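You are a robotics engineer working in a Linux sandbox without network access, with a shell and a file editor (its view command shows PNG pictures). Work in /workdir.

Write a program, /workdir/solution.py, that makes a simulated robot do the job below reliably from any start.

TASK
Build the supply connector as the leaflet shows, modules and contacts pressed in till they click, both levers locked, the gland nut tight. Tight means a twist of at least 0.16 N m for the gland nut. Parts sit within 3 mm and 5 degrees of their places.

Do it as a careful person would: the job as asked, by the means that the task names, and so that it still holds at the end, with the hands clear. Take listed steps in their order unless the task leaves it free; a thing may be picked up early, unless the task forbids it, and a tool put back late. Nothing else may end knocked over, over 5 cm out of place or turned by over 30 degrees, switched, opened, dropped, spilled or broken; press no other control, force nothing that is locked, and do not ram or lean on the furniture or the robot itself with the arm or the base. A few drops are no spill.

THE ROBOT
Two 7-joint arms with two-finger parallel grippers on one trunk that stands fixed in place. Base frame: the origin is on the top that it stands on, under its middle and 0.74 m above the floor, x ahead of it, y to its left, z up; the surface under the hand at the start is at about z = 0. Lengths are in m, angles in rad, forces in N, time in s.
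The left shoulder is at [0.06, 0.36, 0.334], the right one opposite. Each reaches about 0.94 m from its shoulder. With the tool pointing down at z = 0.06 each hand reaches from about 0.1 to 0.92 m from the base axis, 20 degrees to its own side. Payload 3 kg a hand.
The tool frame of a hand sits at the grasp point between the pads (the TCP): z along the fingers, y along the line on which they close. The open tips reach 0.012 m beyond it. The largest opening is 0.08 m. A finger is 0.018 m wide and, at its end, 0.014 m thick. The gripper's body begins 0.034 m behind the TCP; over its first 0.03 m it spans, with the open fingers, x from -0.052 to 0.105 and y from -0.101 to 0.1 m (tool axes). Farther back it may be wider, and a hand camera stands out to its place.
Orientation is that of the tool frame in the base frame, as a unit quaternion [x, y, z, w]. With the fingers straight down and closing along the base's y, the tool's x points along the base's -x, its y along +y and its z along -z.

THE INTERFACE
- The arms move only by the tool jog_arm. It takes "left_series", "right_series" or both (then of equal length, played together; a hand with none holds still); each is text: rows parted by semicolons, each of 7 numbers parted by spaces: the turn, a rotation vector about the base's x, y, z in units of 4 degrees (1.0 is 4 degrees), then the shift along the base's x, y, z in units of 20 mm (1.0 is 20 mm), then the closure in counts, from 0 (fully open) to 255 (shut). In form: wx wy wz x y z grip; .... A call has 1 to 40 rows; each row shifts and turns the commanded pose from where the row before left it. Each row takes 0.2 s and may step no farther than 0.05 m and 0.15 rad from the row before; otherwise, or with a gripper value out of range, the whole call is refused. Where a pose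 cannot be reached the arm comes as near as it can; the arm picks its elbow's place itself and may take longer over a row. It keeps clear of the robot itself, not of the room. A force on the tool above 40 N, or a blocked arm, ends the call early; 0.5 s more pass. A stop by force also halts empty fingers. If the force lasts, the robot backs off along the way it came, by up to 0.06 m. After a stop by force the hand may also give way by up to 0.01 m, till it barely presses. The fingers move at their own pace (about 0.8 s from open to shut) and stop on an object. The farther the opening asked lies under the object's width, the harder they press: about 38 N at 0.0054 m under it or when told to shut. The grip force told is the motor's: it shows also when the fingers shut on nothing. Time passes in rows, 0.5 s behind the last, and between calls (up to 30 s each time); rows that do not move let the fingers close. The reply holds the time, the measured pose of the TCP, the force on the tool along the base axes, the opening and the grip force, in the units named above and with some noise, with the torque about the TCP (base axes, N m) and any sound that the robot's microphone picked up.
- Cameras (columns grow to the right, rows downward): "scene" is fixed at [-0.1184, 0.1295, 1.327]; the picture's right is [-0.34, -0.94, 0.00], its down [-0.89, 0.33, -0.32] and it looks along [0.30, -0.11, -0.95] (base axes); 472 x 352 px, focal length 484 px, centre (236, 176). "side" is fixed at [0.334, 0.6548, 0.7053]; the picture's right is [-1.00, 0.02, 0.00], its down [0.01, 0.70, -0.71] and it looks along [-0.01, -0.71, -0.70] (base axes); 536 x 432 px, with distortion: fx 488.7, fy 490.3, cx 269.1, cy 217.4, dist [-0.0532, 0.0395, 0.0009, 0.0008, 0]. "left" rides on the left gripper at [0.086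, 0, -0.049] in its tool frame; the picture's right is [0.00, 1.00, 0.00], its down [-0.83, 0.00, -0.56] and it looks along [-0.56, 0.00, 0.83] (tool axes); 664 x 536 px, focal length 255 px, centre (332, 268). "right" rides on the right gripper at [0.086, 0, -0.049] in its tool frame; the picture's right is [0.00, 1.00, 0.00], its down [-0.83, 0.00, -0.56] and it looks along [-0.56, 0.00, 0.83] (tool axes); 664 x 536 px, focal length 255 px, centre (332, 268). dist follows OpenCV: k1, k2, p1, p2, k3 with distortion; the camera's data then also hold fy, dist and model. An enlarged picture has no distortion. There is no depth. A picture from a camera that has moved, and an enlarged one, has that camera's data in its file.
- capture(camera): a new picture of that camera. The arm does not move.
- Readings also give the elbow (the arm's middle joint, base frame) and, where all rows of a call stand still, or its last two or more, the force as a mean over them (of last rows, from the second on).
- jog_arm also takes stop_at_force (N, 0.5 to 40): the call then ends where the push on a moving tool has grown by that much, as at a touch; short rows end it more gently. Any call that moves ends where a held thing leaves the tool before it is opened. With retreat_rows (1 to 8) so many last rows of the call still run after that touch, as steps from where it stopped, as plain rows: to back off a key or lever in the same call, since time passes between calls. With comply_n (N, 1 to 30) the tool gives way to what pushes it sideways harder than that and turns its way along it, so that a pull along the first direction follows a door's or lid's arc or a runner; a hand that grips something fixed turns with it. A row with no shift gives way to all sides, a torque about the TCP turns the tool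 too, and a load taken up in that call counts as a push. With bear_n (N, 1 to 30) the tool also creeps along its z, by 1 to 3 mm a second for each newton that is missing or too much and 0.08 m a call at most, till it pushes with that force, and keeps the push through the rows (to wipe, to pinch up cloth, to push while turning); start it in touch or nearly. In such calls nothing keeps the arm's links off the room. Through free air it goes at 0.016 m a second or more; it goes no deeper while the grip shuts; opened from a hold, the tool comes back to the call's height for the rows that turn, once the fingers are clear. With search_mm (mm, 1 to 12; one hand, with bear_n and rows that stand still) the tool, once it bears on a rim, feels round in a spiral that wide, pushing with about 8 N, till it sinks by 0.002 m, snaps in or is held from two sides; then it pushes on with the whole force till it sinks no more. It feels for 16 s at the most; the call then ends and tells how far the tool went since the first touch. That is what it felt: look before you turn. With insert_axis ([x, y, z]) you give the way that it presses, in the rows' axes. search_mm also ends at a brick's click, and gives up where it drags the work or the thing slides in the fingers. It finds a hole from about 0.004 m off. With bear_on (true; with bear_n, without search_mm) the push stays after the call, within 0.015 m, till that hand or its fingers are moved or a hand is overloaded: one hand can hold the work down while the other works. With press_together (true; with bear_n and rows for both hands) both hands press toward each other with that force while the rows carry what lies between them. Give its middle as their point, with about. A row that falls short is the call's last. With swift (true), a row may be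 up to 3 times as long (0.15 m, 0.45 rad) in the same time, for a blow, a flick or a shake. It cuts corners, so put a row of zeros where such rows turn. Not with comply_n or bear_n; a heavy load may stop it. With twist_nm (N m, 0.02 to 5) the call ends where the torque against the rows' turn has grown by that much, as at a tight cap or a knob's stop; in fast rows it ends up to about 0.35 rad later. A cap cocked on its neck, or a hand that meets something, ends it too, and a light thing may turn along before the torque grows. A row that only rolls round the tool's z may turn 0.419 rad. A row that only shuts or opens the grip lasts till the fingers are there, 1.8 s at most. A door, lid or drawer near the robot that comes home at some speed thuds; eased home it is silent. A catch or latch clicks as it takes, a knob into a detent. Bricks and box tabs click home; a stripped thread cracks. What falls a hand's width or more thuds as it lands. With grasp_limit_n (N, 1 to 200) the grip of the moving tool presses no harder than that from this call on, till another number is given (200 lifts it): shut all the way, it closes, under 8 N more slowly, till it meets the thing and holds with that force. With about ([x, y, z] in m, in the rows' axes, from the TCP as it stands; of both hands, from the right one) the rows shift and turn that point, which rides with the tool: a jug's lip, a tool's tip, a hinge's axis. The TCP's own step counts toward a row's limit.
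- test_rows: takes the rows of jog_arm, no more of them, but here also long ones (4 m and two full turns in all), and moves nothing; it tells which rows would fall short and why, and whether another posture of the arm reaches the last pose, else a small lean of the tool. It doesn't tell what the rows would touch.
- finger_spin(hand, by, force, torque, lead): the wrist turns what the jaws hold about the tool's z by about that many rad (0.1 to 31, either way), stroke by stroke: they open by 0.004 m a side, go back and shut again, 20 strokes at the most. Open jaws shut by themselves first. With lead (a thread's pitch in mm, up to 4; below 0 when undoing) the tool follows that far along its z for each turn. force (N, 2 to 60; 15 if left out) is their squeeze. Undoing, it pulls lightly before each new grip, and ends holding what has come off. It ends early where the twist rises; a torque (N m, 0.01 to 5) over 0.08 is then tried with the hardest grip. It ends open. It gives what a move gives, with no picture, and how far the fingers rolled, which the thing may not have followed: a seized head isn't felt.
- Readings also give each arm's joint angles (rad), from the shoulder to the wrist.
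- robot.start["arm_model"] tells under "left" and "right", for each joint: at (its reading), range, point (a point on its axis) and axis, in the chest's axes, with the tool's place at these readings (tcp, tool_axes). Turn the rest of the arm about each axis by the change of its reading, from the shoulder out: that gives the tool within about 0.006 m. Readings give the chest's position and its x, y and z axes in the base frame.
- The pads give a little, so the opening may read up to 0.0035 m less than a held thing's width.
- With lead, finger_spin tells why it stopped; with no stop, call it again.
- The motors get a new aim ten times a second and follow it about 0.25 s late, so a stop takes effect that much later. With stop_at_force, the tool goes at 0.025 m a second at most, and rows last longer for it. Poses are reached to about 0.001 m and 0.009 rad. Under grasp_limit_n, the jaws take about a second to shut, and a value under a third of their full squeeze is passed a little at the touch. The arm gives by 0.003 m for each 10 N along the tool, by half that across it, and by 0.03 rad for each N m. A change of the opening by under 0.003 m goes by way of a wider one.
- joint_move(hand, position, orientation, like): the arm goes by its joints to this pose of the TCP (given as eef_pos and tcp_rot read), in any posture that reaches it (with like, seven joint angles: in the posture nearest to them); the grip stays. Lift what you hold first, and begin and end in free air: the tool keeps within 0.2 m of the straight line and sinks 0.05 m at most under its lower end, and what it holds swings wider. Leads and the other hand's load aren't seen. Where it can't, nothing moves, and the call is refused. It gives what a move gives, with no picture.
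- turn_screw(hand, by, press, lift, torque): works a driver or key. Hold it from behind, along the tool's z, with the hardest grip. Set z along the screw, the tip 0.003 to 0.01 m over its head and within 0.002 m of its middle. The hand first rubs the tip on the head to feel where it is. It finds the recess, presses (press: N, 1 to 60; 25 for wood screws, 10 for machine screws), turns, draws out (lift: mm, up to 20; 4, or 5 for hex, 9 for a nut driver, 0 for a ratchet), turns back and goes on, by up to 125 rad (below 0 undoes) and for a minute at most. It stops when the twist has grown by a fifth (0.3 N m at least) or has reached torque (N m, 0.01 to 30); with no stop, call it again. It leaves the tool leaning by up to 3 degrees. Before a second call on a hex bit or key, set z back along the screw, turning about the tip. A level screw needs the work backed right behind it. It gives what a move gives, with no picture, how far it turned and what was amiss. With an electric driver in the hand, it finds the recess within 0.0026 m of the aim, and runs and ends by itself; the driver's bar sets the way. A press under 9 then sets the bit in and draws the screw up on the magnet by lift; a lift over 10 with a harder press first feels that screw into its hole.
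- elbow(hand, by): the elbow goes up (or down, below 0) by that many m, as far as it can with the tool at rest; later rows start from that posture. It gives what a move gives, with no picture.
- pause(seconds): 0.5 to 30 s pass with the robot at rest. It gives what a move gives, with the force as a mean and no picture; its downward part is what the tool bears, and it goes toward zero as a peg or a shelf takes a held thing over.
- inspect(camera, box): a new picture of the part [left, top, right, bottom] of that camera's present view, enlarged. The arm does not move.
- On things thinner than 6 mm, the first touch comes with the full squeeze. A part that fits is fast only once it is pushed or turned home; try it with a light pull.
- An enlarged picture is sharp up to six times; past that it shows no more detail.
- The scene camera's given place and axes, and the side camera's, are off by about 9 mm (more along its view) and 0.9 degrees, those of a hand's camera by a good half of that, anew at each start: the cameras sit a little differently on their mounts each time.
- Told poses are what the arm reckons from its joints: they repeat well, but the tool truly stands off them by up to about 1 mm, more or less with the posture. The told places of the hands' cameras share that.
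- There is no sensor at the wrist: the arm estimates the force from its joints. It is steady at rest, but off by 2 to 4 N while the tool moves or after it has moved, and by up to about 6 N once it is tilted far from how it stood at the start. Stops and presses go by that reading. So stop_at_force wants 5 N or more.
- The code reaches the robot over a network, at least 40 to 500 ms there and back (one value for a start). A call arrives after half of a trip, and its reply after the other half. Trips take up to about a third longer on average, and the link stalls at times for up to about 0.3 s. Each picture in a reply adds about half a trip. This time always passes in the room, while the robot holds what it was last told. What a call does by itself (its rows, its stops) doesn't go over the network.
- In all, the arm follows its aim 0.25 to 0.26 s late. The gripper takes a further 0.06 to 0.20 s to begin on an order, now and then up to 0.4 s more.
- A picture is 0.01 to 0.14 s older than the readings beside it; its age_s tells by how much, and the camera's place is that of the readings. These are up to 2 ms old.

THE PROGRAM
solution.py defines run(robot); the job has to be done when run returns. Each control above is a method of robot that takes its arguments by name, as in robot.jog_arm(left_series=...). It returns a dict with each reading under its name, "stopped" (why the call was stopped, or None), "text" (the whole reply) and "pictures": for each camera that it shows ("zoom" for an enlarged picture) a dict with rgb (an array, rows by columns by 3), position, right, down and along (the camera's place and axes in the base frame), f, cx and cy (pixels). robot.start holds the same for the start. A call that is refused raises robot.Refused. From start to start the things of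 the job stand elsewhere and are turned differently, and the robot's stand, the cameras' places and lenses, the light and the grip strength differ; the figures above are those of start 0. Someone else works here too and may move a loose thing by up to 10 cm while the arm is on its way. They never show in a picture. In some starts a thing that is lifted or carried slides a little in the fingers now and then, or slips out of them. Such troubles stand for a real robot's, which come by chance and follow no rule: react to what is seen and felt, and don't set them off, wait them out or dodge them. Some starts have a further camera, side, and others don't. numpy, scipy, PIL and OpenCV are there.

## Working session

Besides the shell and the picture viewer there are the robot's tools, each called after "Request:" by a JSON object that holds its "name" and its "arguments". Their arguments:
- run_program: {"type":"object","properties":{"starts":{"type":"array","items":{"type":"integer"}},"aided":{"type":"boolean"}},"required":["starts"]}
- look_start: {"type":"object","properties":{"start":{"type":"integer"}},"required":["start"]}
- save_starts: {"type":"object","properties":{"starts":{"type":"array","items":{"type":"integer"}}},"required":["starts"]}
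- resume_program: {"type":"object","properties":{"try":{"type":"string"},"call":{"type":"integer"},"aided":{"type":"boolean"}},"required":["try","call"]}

Start 0 reads:
clock: 0.0
left_eef_pos: [0.5365, 0.2851, 0.35]
left_tcp_rot: [0.002, 1.0, 0.002, 0.002]
left_contact_force: [0.0, 0.0, 0.0]
left_torque: [0.0, 0.0, 0.0]
left_opening: 0.0799
left_grasp_force: 0.1
left_joint angles: [0.099, -0.209, 0.054, 2.258, 0.009, 1.091, 0.145]
left_elbow: [0.0741, 0.3539, 0.6599]
right_eef_pos: [0.6125, -0.3335, 0.2577]
right_tcp_rot: [0.0, 1.0, 0.0, 0.0]
right_contact_force: [0.0, 0.0, 0.0]
right_torque: [0.0, 0.0, 0.0]
right_opening: 0.0799
right_grasp_force: 0.1
right_joint angles: [0.054, 0.099, -0.005, 2.145, 0.0, 0.895, 0.049]
right_elbow: [0.1741, -0.354, 0.64]
chest position: [0.0002, -0.0, 0.3341]
chest axes: [[1.0, 0.0, 0.0], [0.0, 1.0, 0.0], [0.0, 0.0, 1.0]]
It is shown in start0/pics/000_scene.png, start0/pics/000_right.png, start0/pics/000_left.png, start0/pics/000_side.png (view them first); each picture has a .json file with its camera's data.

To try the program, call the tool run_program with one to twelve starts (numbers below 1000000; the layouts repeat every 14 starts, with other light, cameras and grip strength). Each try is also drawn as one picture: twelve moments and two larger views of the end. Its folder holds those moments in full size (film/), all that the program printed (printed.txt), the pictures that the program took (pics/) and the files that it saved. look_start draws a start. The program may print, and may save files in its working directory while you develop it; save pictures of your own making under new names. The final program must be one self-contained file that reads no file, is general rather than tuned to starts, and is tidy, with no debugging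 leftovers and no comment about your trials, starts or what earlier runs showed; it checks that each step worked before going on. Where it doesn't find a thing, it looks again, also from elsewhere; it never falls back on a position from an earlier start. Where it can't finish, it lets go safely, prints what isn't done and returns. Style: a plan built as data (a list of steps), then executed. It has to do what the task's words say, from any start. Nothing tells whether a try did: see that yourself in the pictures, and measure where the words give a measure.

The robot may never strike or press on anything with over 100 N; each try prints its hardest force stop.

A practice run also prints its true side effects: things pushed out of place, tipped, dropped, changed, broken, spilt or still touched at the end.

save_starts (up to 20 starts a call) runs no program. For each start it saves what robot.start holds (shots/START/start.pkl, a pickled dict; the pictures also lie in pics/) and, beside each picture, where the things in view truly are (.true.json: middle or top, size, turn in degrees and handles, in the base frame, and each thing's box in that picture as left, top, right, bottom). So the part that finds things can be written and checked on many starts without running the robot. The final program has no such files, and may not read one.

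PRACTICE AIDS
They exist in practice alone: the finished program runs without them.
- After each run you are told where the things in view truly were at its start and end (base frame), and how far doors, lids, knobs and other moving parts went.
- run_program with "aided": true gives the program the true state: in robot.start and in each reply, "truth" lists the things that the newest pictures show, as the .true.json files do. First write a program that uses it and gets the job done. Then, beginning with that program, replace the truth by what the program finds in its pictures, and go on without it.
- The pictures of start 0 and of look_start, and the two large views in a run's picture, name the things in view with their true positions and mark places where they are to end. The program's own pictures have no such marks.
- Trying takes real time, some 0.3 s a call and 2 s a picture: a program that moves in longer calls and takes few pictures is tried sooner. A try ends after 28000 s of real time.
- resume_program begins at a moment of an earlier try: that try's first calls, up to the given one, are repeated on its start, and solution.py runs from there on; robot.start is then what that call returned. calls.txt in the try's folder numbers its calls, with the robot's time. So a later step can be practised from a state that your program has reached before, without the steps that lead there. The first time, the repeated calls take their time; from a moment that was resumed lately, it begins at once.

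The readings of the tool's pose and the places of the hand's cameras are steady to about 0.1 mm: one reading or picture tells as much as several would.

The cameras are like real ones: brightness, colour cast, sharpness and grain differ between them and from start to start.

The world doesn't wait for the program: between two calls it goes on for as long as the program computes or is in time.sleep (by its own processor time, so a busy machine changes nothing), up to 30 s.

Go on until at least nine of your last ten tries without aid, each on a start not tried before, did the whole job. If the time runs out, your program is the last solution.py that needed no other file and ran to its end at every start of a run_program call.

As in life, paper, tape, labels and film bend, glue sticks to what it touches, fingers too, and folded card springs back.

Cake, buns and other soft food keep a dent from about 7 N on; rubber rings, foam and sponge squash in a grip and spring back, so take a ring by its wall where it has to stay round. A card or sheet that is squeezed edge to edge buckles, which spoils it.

```bash
cd /workdir; ls -laR . | head -60; cat start0/pics/*.json; nproc; free -g; python3 --version
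```

```text
.:
total 16
drwxr-xr-x  4 agent agent 4096 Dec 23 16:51 .
drwxr-xr-x 22 root  root  4096 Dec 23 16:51 ..
drwxr-xr-x  2 agent agent 4096 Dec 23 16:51 pics
drwxr-xr-x  3 agent agent 4096 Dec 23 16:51 start0

./pics:
total 8
drwxr-xr-x 2 agent agent 4096 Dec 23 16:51 .
drwxr-xr-x 4 agent agent 4096 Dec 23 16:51 ..

./start0:
total 12
drwxr-xr-x 3 agent agent 4096 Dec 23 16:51 .
drwxr-xr-x 4 agent agent 4096 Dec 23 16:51 ..
drwxr-xr-x 2 agent agent 4096 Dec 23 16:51 pics

./start0/pics:
total 1512
drwxr-xr-x 2 agent agent   4096 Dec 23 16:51 .
drwxr-xr-x 3 agent agent   4096 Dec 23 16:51 ..
-rw-r--r-- 1 agent agent    193 Jan  1  1970 000_left.json
-rw-r--r-- 1 agent agent 449122 Jan  1  1970 000_left.png
-rw-r--r-- 1 agent agent    196 Jan  1  1970 000_right.json
-rw-r--r-- 1 agent agent 468852 Jan  1  1970 000_right.png
-rw-r--r-- 1 agent agent    197 Jan  1  1970 000_scene.json
-rw-r--r-- 1 agent agent 249643 Jan  1  1970 000_scene.png
-rw-r--r-- 1 agent agent    275 Jan  1  1970 000_side.json
-rw-r--r-- 1 agent agent 350003 Jan  1  1970 000_side.png
{"position": [0.45, 0.2856, 0.3988], "right": [0.0042, 1.0, 0.0027], "down": [0.8252, -0.0049, 0.5647], "along": [0.5648, -0.0002, -0.8252], "f": 254.9, "cx": 332.0, "cy": 268.0, "age_s": 0.05}{"position": [0.5265, -0.3332, 0.3073], "right": [0.0013, 1.0, -0.0006], "down": [0.8265, -0.0007, 0.563], "along": [0.563, -0.0011, -0.8265], "f": 254.9, "cx": 332.0, "cy": 268.0, "age_s": 0.045}{"position": [-0.1184, 0.1295, 1.327], "right": [-0.3442, -0.9389, 0.0], "down": [-0.8896, 0.3261, -0.32], "along": [0.3004, -0.1101, -0.9474], "f": 483.6, "cx": 236.0, "cy": 176.0, "age_s": 0.131}{"position": [0.334, 0.6548, 0.7053], "right": [-0.9999, 0.0156, 0.0], "down": [0.0109, 0.7007, -0.7134], "along": [-0.0111, -0.7133, -0.7008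], "f": 488.7, "cx": 269.1, "cy": 217.4, "fy": 490.3, "dist": [-0.0532, 0.0395, 0.0009, 0.0008, 0], "model": "radial", "age_s": 0.121}2
               total        used        free      shared  buff/cache   available
Mem:               3           0           3           0           0           3
Swap:              0           0           0
Python 3.13.15
```

View /workdir/start0/pics/000_scene.png

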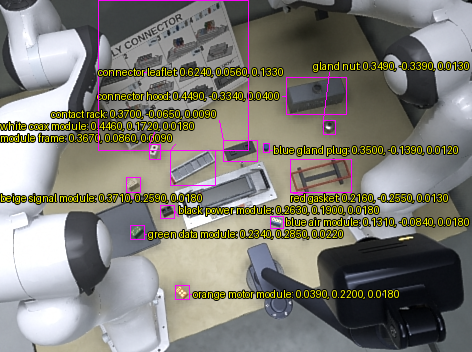

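View /workdir/start0/pics/000_right.png

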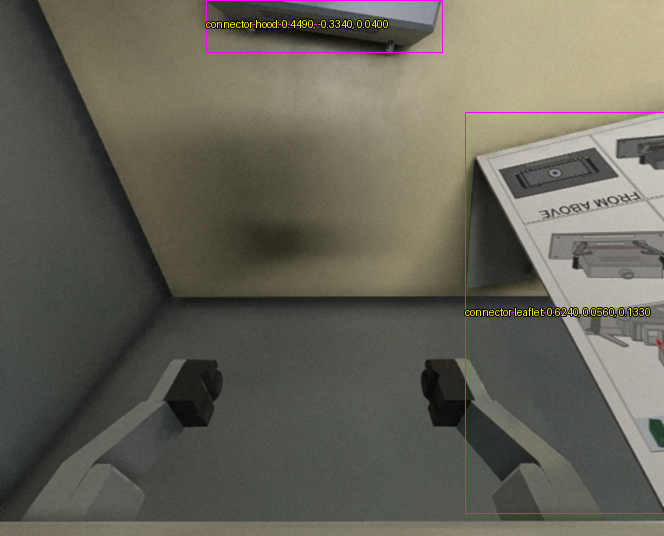

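View /workdir/start0/pics/000_left.png

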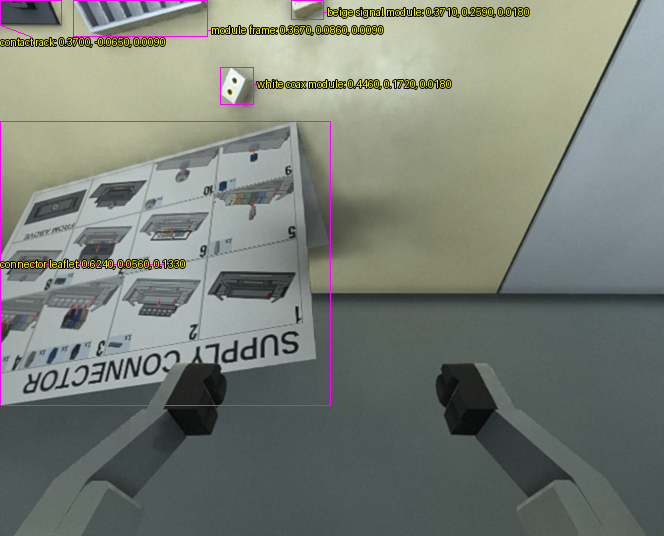

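View /workdir/start0/pics/000_side.png

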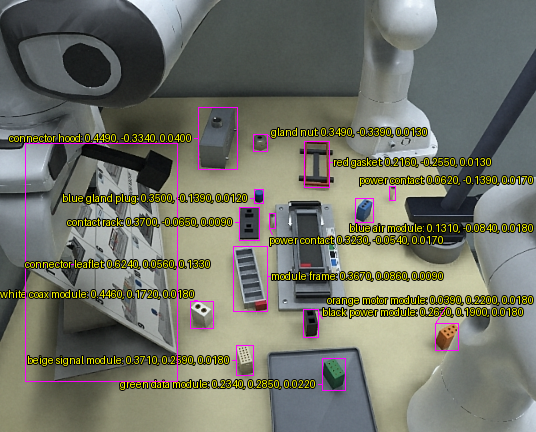

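Request:
{"name": "save_starts", "arguments": {"starts": [0,1,2,3,4,5,6,7,8,9,10,11,12,13]}}

```text
shots/0: start.pkl, pics/000_scene.true.json, pics/000_right.true.json, pics/000_left.true.json, pics/000_side.true.json
shots/1: start.pkl, pics/000_scene.true.json, pics/000_right.true.json, pics/000_left.true.json, pics/000_side.true.json
shots/2: start.pkl, pics/000_scene.true.json, pics/000_right.true.json, pics/000_left.true.json, pics/000_side.true.json
shots/3: start.pkl, pics/000_scene.true.json, pics/000_right.true.json, pics/000_left.true.json, pics/000_side.true.json
shots/4: start.pkl, pics/000_scene.true.json, pics/000_right.true.json, pics/000_left.true.json, pics/000_side.true.json
shots/5: start.pkl, pics/000_scene.true.json, pics/000_right.true.json, pics/000_left.true.json, pics/000_side.true.json
shots/6: start.pkl, pics/000_scene.true.json, pics/000_right.true.json, pics/000_left.true.json, pics/000_side.true.json
shots/7: start.pkl, pics/000_scene.true.json, pics/000_right.true.json, pics/000_left.true.json, pics/000_side.true.json
shots/8: start.pkl, pics/000_scene.true.json, pics/000_right.true.json, pics/000_left.true.json, pics/000_side.true.json
shots/9: start.pkl, pics/000_scene.true.json, pics/000_right.true.json, pics/000_left.true.json, pics/000_side.true.json
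shots/10: start.pkl, pics/000_scene.true.json, pics/000_right.true.json, pics/000_left.true.json, pics/000_side.true.json
shots/11: start.pkl, pics/000_scene.true.json, pics/000_right.true.json, pics/000_left.true.json, pics/000_side.true.json
shots/12: start.pkl, pics/000_scene.true.json, pics/000_right.true.json, pics/000_left.true.json, pics/000_side.true.json
shots/13: start.pkl, pics/000_scene.true.json, pics/000_right.true.json, pics/000_left.true.json, pics/000_side.true.json
```

```bash
cd /workdir; ls -R shots/0 shots/1; cat shots/0/pics/000_scene.true.json; echo; cat shots/0/pics/000_side.true.json; python3 -c "
import pickle
s=pickle.load(open('shots/0/start.pkl','rb'))
for k,v in s.items():
    if k!='pictures': print(k,':',v)
print(s['pictures']['scene'].keys())
"; pip list 2>/dev/null
```

```text
shots/0:
pics
start.pkl

shots/0/pics:
000_left.json
000_left.png
000_left.true.json
000_right.json
000_right.png
000_right.true.json
000_scene.json
000_scene.png
000_scene.true.json
000_side.json
000_side.png
000_side.true.json

shots/1:
pics
start.pkl

shots/1/pics:
000_left.json
000_left.png
000_left.true.json
000_right.json
000_right.png
000_right.true.json
000_scene.json
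000_scene.png
000_scene.true.json
000_side.json
000_side.png
000_side.true.json
{"time_s": 0.0, "things": [{"name": "module frame", "centre": [0.367, 0.086, 0.009], "size": [0.137, 0.038, 0.018], "yaw": -79.0, "tilt": 0, "foot_top_z": [0.0, 0.018], "box": [170, 150, 215, 185]}, {"name": "red gasket", "centre": [0.216, -0.255, 0.013], "size": [0.164, 0.057, 0.006], "yaw": -95.0, "tilt": 0, "foot_top_z": [0.01, 0.016], "box": [290, 159, 351, 192]}, {"name": "connector hood", "centre": [0.449, -0.334, 0.04], "size": [0.162, 0.07, 0.08], "yaw": -97.0, "tilt": 0, "foot_top_z": [0.0, 0.08], "box": [286, 77, 346, 114]}, {"name": "blue gland plug", "centre": [0.35, -0.139, 0.012], "size": [0.019, 0.019, 0.024], "yaw": -155.0, "tilt": 0, "foot_top_z": [0.0, 0.024], "box": [263, 143, 269, 152]}, {"name": "beige signal module", "centre": [0.371, 0.259, 0.018], "size": [0.018, 0.03, 0.036], "yaw": 15.0, "tilt": 0, "foot_top_z": [0.0, 0.036], "box": [126, 177, 140, 192]}, {"name": "blue air module", "centre": [0.131, -0.084, 0.018], "size": [0.018, 0.03, 0.036], "yaw": -38.0, "tilt": 0, "foot_top_z": [0.0, 0.036], "box": [270, 216, 283, 228]}, {"name": "black power module", "centre": [0.263, 0.19, 0.018], "size": [0.018, 0.03, 0.036], "yaw": 6.0, "tilt": 0, "foot_top_z": [0.0, 0.036], "box": [160, 205, 174, 218]}, {"name": "green data module", "centre": [0.234, 0.285, 0.022], "size": [0.018, 0.03, 0.036], "yaw": 26.0, "tilt": 0, "foot_top_z": [0.004, 0.04], "box": [130, 225, 144, 239]}, {"name": "orange motor module", "centre": [0.039, 0.22, 0.018], "size": [0.018, 0.03, 0.036], "yaw": -63.0, "tilt": 0, "foot_top_z": [0.0, 0.036], "box": [175, 285, 189, 299]}, {"name": "white coax module", "centre": [0.446, 0.172, 0.018], "size": [0.018, 0.03, 0.036], "yaw": -126.0, "tilt": 0, "foot_top_z":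 [0.0, 0.036], "box": [149, 144, 160, 159]}, {"name": "power contact", "centre": [0.323, -0.054, 0.017], "size": [0.011, 0.011, 0.034], "yaw": 4.0, "tilt": 0, "foot_top_z": [0.0, 0.034]}, {"name": "power contact", "centre": [0.062, -0.139, 0.017], "size": [0.011, 0.011, 0.034], "yaw": 33.0, "tilt": 0, "foot_top_z": [0.0, 0.034]}, {"name": "gland nut", "centre": [0.349, -0.339, 0.013], "size": [0.034, 0.039, 0.026], "yaw": -115.0, "tilt": 0, "foot_top_z": [0.0, 0.026], "box": [323, 120, 335, 134]}, {"name": "connector leaflet", "centre": [0.624, 0.056, 0.133], "size": [0.42, 0.193, 0.265], "yaw": -77.0, "tilt": 0, "foot_top_z": [0.0, 0.265], "box": [98, 0, 248, 150]}, {"name": "contact rack", "centre": [0.37, -0.065, 0.009], "size": [0.09, 0.04, 0.017], "yaw": -90.0, "tilt": 0, "foot_top_z": [0.0, 0.017], "box": [223, 140, 257, 161]}]}
{"time_s": 0.0, "things": [{"name": "module frame", "centre": [0.367, 0.086, 0.009], "size": [0.137, 0.038, 0.018], "yaw": -79.0, "tilt": 0, "foot_top_z": [0.0, 0.018], "box": [233, 246, 267, 311]}, {"name": "red gasket", "centre": [0.216, -0.255, 0.013], "size": [0.164, 0.057, 0.006], "yaw": -95.0, "tilt": 0, "foot_top_z": [0.01, 0.016], "box": [304, 141, 329, 187]}, {"name": "connector hood", "centre": [0.449, -0.334, 0.04], "size": [0.162, 0.07, 0.08], "yaw": -97.0, "tilt": 0, "foot_top_z": [0.0, 0.08], "box": [198, 107, 237, 169]}, {"name": "blue gland plug", "centre": [0.35, -0.139, 0.012], "size": [0.019, 0.019, 0.024], "yaw": -155.0, "tilt": 0, "foot_top_z": [0.0, 0.024], "box": [254, 189, 263, 203]}, {"name": "beige signal module", "centre": [0.371, 0.259, 0.018], "size": [0.018, 0.03, 0.036], "yaw": 15.0, "tilt": 0, "foot_top_z": [0.0, 0.036], "box": [236, 345, 253, 375]}, {"name": "blue air module", "centre": [0.131, -0.084, 0.018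], "size": [0.018, 0.03, 0.036], "yaw": -38.0, "tilt": 0, "foot_top_z": [0.0, 0.036], "box": [355, 198, 373, 222]}, {"name": "black power module", "centre": [0.263, 0.19, 0.018], "size": [0.018, 0.03, 0.036], "yaw": 6.0, "tilt": 0, "foot_top_z": [0.0, 0.036], "box": [303, 309, 318, 337]}, {"name": "green data module", "centre": [0.234, 0.285, 0.022], "size": [0.018, 0.03, 0.036], "yaw": 26.0, "tilt": 0, "foot_top_z": [0.004, 0.04], "box": [322, 358, 345, 390]}, {"name": "orange motor module", "centre": [0.039, 0.22, 0.018], "size": [0.018, 0.03, 0.036], "yaw": -63.0, "tilt": 0, "foot_top_z": [0.0, 0.036], "box": [435, 323, 458, 350]}, {"name": "white coax module", "centre": [0.446, 0.172, 0.018], "size": [0.018, 0.03, 0.036], "yaw": -126.0, "tilt": 0, "foot_top_z": [0.0, 0.036], "box": [190, 301, 213, 328]}, {"name": "power contact", "centre": [0.323, -0.054, 0.017], "size": [0.011, 0.011, 0.034], "yaw": 4.0, "tilt": 0, "foot_top_z": [0.0, 0.034], "box": [269, 213, 275, 228]}, {"name": "power contact", "centre": [0.062, -0.139, 0.017], "size": [0.011, 0.011, 0.034], "yaw": 33.0, "tilt": 0, "foot_top_z": [0.0, 0.034], "box": [389, 186, 395, 200]}, {"name": "gland nut", "centre": [0.349, -0.339, 0.013], "size": [0.034, 0.039, 0.026], "yaw": -115.0, "tilt": 0, "foot_top_z": [0.0, 0.026], "box": [253, 134, 267, 151]}, {"name": "connector leaflet", "centre": [0.624, 0.056, 0.133], "size": [0.42, 0.193, 0.265], "yaw": -77.0, "tilt": 0, "foot_top_z": [0.0, 0.265], "box": [25, 143, 177, 381]}, {"name": "contact rack", "centre": [0.37, -0.065, 0.009], "size": [0.09, 0.04, 0.017], "yaw": -90.0, "tilt": 0, "foot_top_z": [0.0, 0.017], "box": [239, 207, 259, 240]}]}stopped : None
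text : clock: 0.0
left_eef_pos: [0.5365, 0.2851, 0.35]
left_tcp_rot: [0.002, 1.0, 0.002, 0.002]
left_contact_force: [0.0, 0.0, 0.0]
left_torque: [0.0, 0.0, 0.0]
left_opening: 0.0799
left_grasp_force: 0.1
left_joint angles: [0.099, -0.209, 0.054, 2.258, 0.009, 1.091, 0.145]
left_elbow: [0.0741, 0.3539, 0.6599]
right_eef_pos: [0.6125, -0.3335, 0.2577]
right_tcp_rot: [0.0, 1.0, 0.0, 0.0]
right_contact_force: [0.0, 0.0, 0.0]
right_torque: [0.0, 0.0, 0.0]
right_opening: 0.0799
right_grasp_force: 0.1
right_joint angles: [0.054, 0.099, -0.005, 2.145, 0.0, 0.895, 0.049]
right_elbow: [0.1741, -0.354, 0.64]
chest position: [0.0002, -0.0, 0.3341]
chest axes: [[1.0, 0.0, 0.0], [0.0, 1.0, 0.0], [0.0, 0.0, 1.0]]
clock : 0.0
left_eef_pos : [0.5365, 0.2851, 0.35]
left_tcp_rot : [0.002, 1.0, 0.002, 0.002]
left_contact_force : [0.0, 0.0, 0.0]
left_torque : [0.0, 0.0, 0.0]
left_opening : 0.0799
left_grasp_force : 0.1
left_joint angles : [0.099, -0.209, 0.054, 2.258, 0.009, 1.091, 0.145]
left_elbow : [0.0741, 0.3539, 0.6599]
right_eef_pos : [0.6125, -0.3335, 0.2577]
right_tcp_rot : [0.0, 1.0, 0.0, 0.0]
right_contact_force : [0.0, 0.0, 0.0]
right_torque : [0.0, 0.0, 0.0]
right_opening : 0.0799
right_grasp_force : 0.1
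right_joint angles : [0.054, 0.099, -0.005, 2.145, 0.0, 0.895, 0.049]
right_elbow : [0.1741, -0.354, 0.64]
chest position : [0.0002, -0.0, 0.3341]
chest axes : [[1.0, 0.0, 0.0], [0.0, 1.0, 0.0], [0.0, 0.0, 1.0]]
arm_model : {'left': {'at': [0.09948, -0.20979, 0.05411, 2.25881, 0.00873, 1.08996, 0.14521], 'range': [[-2.86234, 2.86234], [-1.72788, 1.72788], [-2.86234, 2.86234], [0.10472, 3.03687], [-2.86234, 2.86234], [-0.57596, 3.12414], [-3.64774, 2.07694]], 'point': [[0.06, 0.36, 0.0], [0.06, 0.36, 0.0], [-0.0055, 0.3665, 0.3091], [0.0743, 0.3541, 0.3263], [0.4489, 0.2977, 0.2227], [0.4489, 0.2977, 0.2227], [0.5362, 0.285, 0.1159]], 'axis': [[0.0, 0.0, -1.0], [0.0994, 0.995, 0.0], [0.2072, -0.0207, -0.9781], [0.1519, 0.9883, 0.0113], [-0.8782, 0.1297, 0.4604], [0.148, 0.989, 0.0035], [-0.0028, -0.0031, 1.0]], 'slides': [False, False, False, False, False, False, False], 'tcp': [0.5365, 0.2853, 0.0159], 'tool_axes': [[-1.0, 0.0034, -0.0028], [0.0034, 1.0, 0.0032], [0.0028, 0.0031, -1.0]]}, 'right': {'at': [0.05393, 0.10001, -0.00611, 2.14553, 0.0007, 0.89535, 0.048], 'range': [[-2.86234, 2.86234], [-1.72788, 1.72788], [-2.86234, 2.86234], [0.10472, 3.03687], [-2.86234, 2.86234], [-0.57596, 3.12414], [-3.64774, 2.07694]], 'point': [[0.06, -0.36, 0.0], [0.06, -0.36, 0.0], [0.0915, -0.3583, 0.3145], [0.1735, -0.3544, 0.3062], [0.5245, -0.3376, 0.1308], [0.5245, -0.3376, 0.1308], [0.6125, -0.3335, 0.0238]], 'axis': [[0.0, 0.0, 1.0], [-0.0539, 0.9985, 0.0], [0.0997, 0.0054, 0.995], [-0.0479, 0.9989, -0.0006], [0.78, 0.0371, -0.6247], [-0.0475, 0.9989, -0.0001], [0.0006, -0.0001, -1.0]], 'slides': [False, False, False, False, False, False, False], 'tcp': [0.6125, -0.3335, -0.0762], 'tool_axes': [[-1.0, 0.0005, -0.0006], [0.0005, 1.0, -0.0001], [0.0006, -0.0001, -1.0]]}}
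dict_keys(['position', 'right', 'down', 'along', 'f', 'cx', 'cy', 'age_s', 'rgb'])
```

```bash
cd /workdir; python3 -c "
import cv2, numpy, scipy, PIL; print(cv2.__version__, numpy.__version__, scipy.__version__, PIL.__version__)
import importlib
for m in ['torch','sklearn','matplotlib','skimage','numba','jax','mujoco']:
    try: importlib.import_module(m); print(m,'ok')
    except Exception as e: print(m,'no')
"; which gcc g++ cc clang; mkdir -p w; cat > w/mont.py <<'E'
import cv2,numpy as np,sys
ims=[cv2.imread(f'shots/{i}/pics/000_scene.png') for i in range(14)]
print([i.shape for i in ims])
for k in range(0,14,4):
    g=[cv2.resize(i,(944,704),interpolation=cv2.INTER_CUBIC) for i in ims[k:k+4]]
    while len(g)<4: g.append(g[0]*0)
    cv2.imwrite(f'w/m{k}.png',np.vstack([np.hstack(g[:2]),np.hstack(g[2:])]))
E
python3 w/mont.py; python3 - <<'E'
import json,glob
for i in range(14):
    d={}
    for f in glob.glob(f'/workdir/shots/{i}/pics/*.true.json'):
        for t in json.load(open(f))['things']:
            d[(t['name'],tuple(t['centre']))]=t
    print('---',i)
    for k in sorted(d): t=d[k]; print('  ',t['name'],t['centre'],t['size'],t['yaw'],t['tilt'])
E
```

```text
4.12.0 2.3.5 1.16.1 12.3.0
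torch no
sklearn no
matplotlib no
skimage no
numba no
jax no
mujoco ok
[(352, 472, 3), (352, 472, 3), (352, 472, 3), (352, 472, 3), (352, 472, 3), (352, 472, 3), (352, 472, 3), (352, 472, 3), (352, 472, 3), (352, 472, 3), (352, 472, 3), (352, 472, 3), (352, 472, 3), (352, 472, 3)]
--- 0
   beige signal module [0.371, 0.259, 0.018] [0.018, 0.03, 0.036] 15.0 0
   black power module [0.263, 0.19, 0.018] [0.018, 0.03, 0.036] 6.0 0
   blue air module [0.131, -0.084, 0.018] [0.018, 0.03, 0.036] -38.0 0
   blue gland plug [0.35, -0.139, 0.012] [0.019, 0.019, 0.024] -155.0 0
   connector hood [0.449, -0.334, 0.04] [0.162, 0.07, 0.08] -97.0 0
   connector leaflet [0.624, 0.056, 0.133] [0.42, 0.193, 0.265] -77.0 0
   contact rack [0.37, -0.065, 0.009] [0.09, 0.04, 0.017] -90.0 0
   gland nut [0.349, -0.339, 0.013] [0.034, 0.039, 0.026] -115.0 0
   green data module [0.234, 0.285, 0.022] [0.018, 0.03, 0.036] 26.0 0
   module frame [0.367, 0.086, 0.009] [0.137, 0.038, 0.018] -79.0 0
   orange motor module [0.039, 0.22, 0.018] [0.018, 0.03, 0.036] -63.0 0
   power contact [0.062, -0.139, 0.017] [0.011, 0.011, 0.034] 33.0 0
   power contact [0.323, -0.054, 0.017] [0.011, 0.011, 0.034] 4.0 0
   red gasket [0.216, -0.255, 0.013] [0.164, 0.057, 0.006] -95.0 0
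   white coax module [0.446, 0.172, 0.018] [0.018, 0.03, 0.036] -126.0 0
--- 1
   beige signal module [0.385, 0.045, 0.018] [0.018, 0.03, 0.036] 37.0 0
   black power module [0.051, 0.169, 0.018] [0.018, 0.03, 0.036] 45.0 0
   blue air module [0.391, 0.192, 0.018] [0.018, 0.03, 0.036] -156.0 0
   blue gland plug [0.214, -0.61, 0.012] [0.019, 0.019, 0.024] 105.0 0
   connector hood [0.386, -0.585, 0.04] [0.162, 0.07, 0.08] 124.0 0
   connector leaflet [0.607, -0.157, 0.133] [0.42, 0.193, 0.265] -89.0 0
   gasket rest [0.218, -0.478, 0.005] [0.114, 0.08, 0.01] -78.0 0
   gland nut [0.222, -0.71, 0.013] [0.034, 0.039, 0.026] 2.0 0
   green data module [0.114, -0.032, 0.018] [0.018, 0.03, 0.036] 116.0 0which: no gcc in (/usr/local/sbin:/usr/local/bin:/usr/sbin:/usr/bin:/sbin:/bin)
which: no g++ in (/usr/local/sbin:/usr/local/bin:/usr/sbin:/usr/bin:/sbin:/bin)
which: no cc in (/usr/local/sbin:/usr/local/bin:/usr/sbin:/usr/bin:/sbin:/bin)
which: no clang in (/usr/local/sbin:/usr/local/bin:/usr/sbin:/usr/bin:/sbin:/bin)
Traceback (most recent call last):
  File "<stdin>", line 8, in <module>
KeyError: 'size'
```

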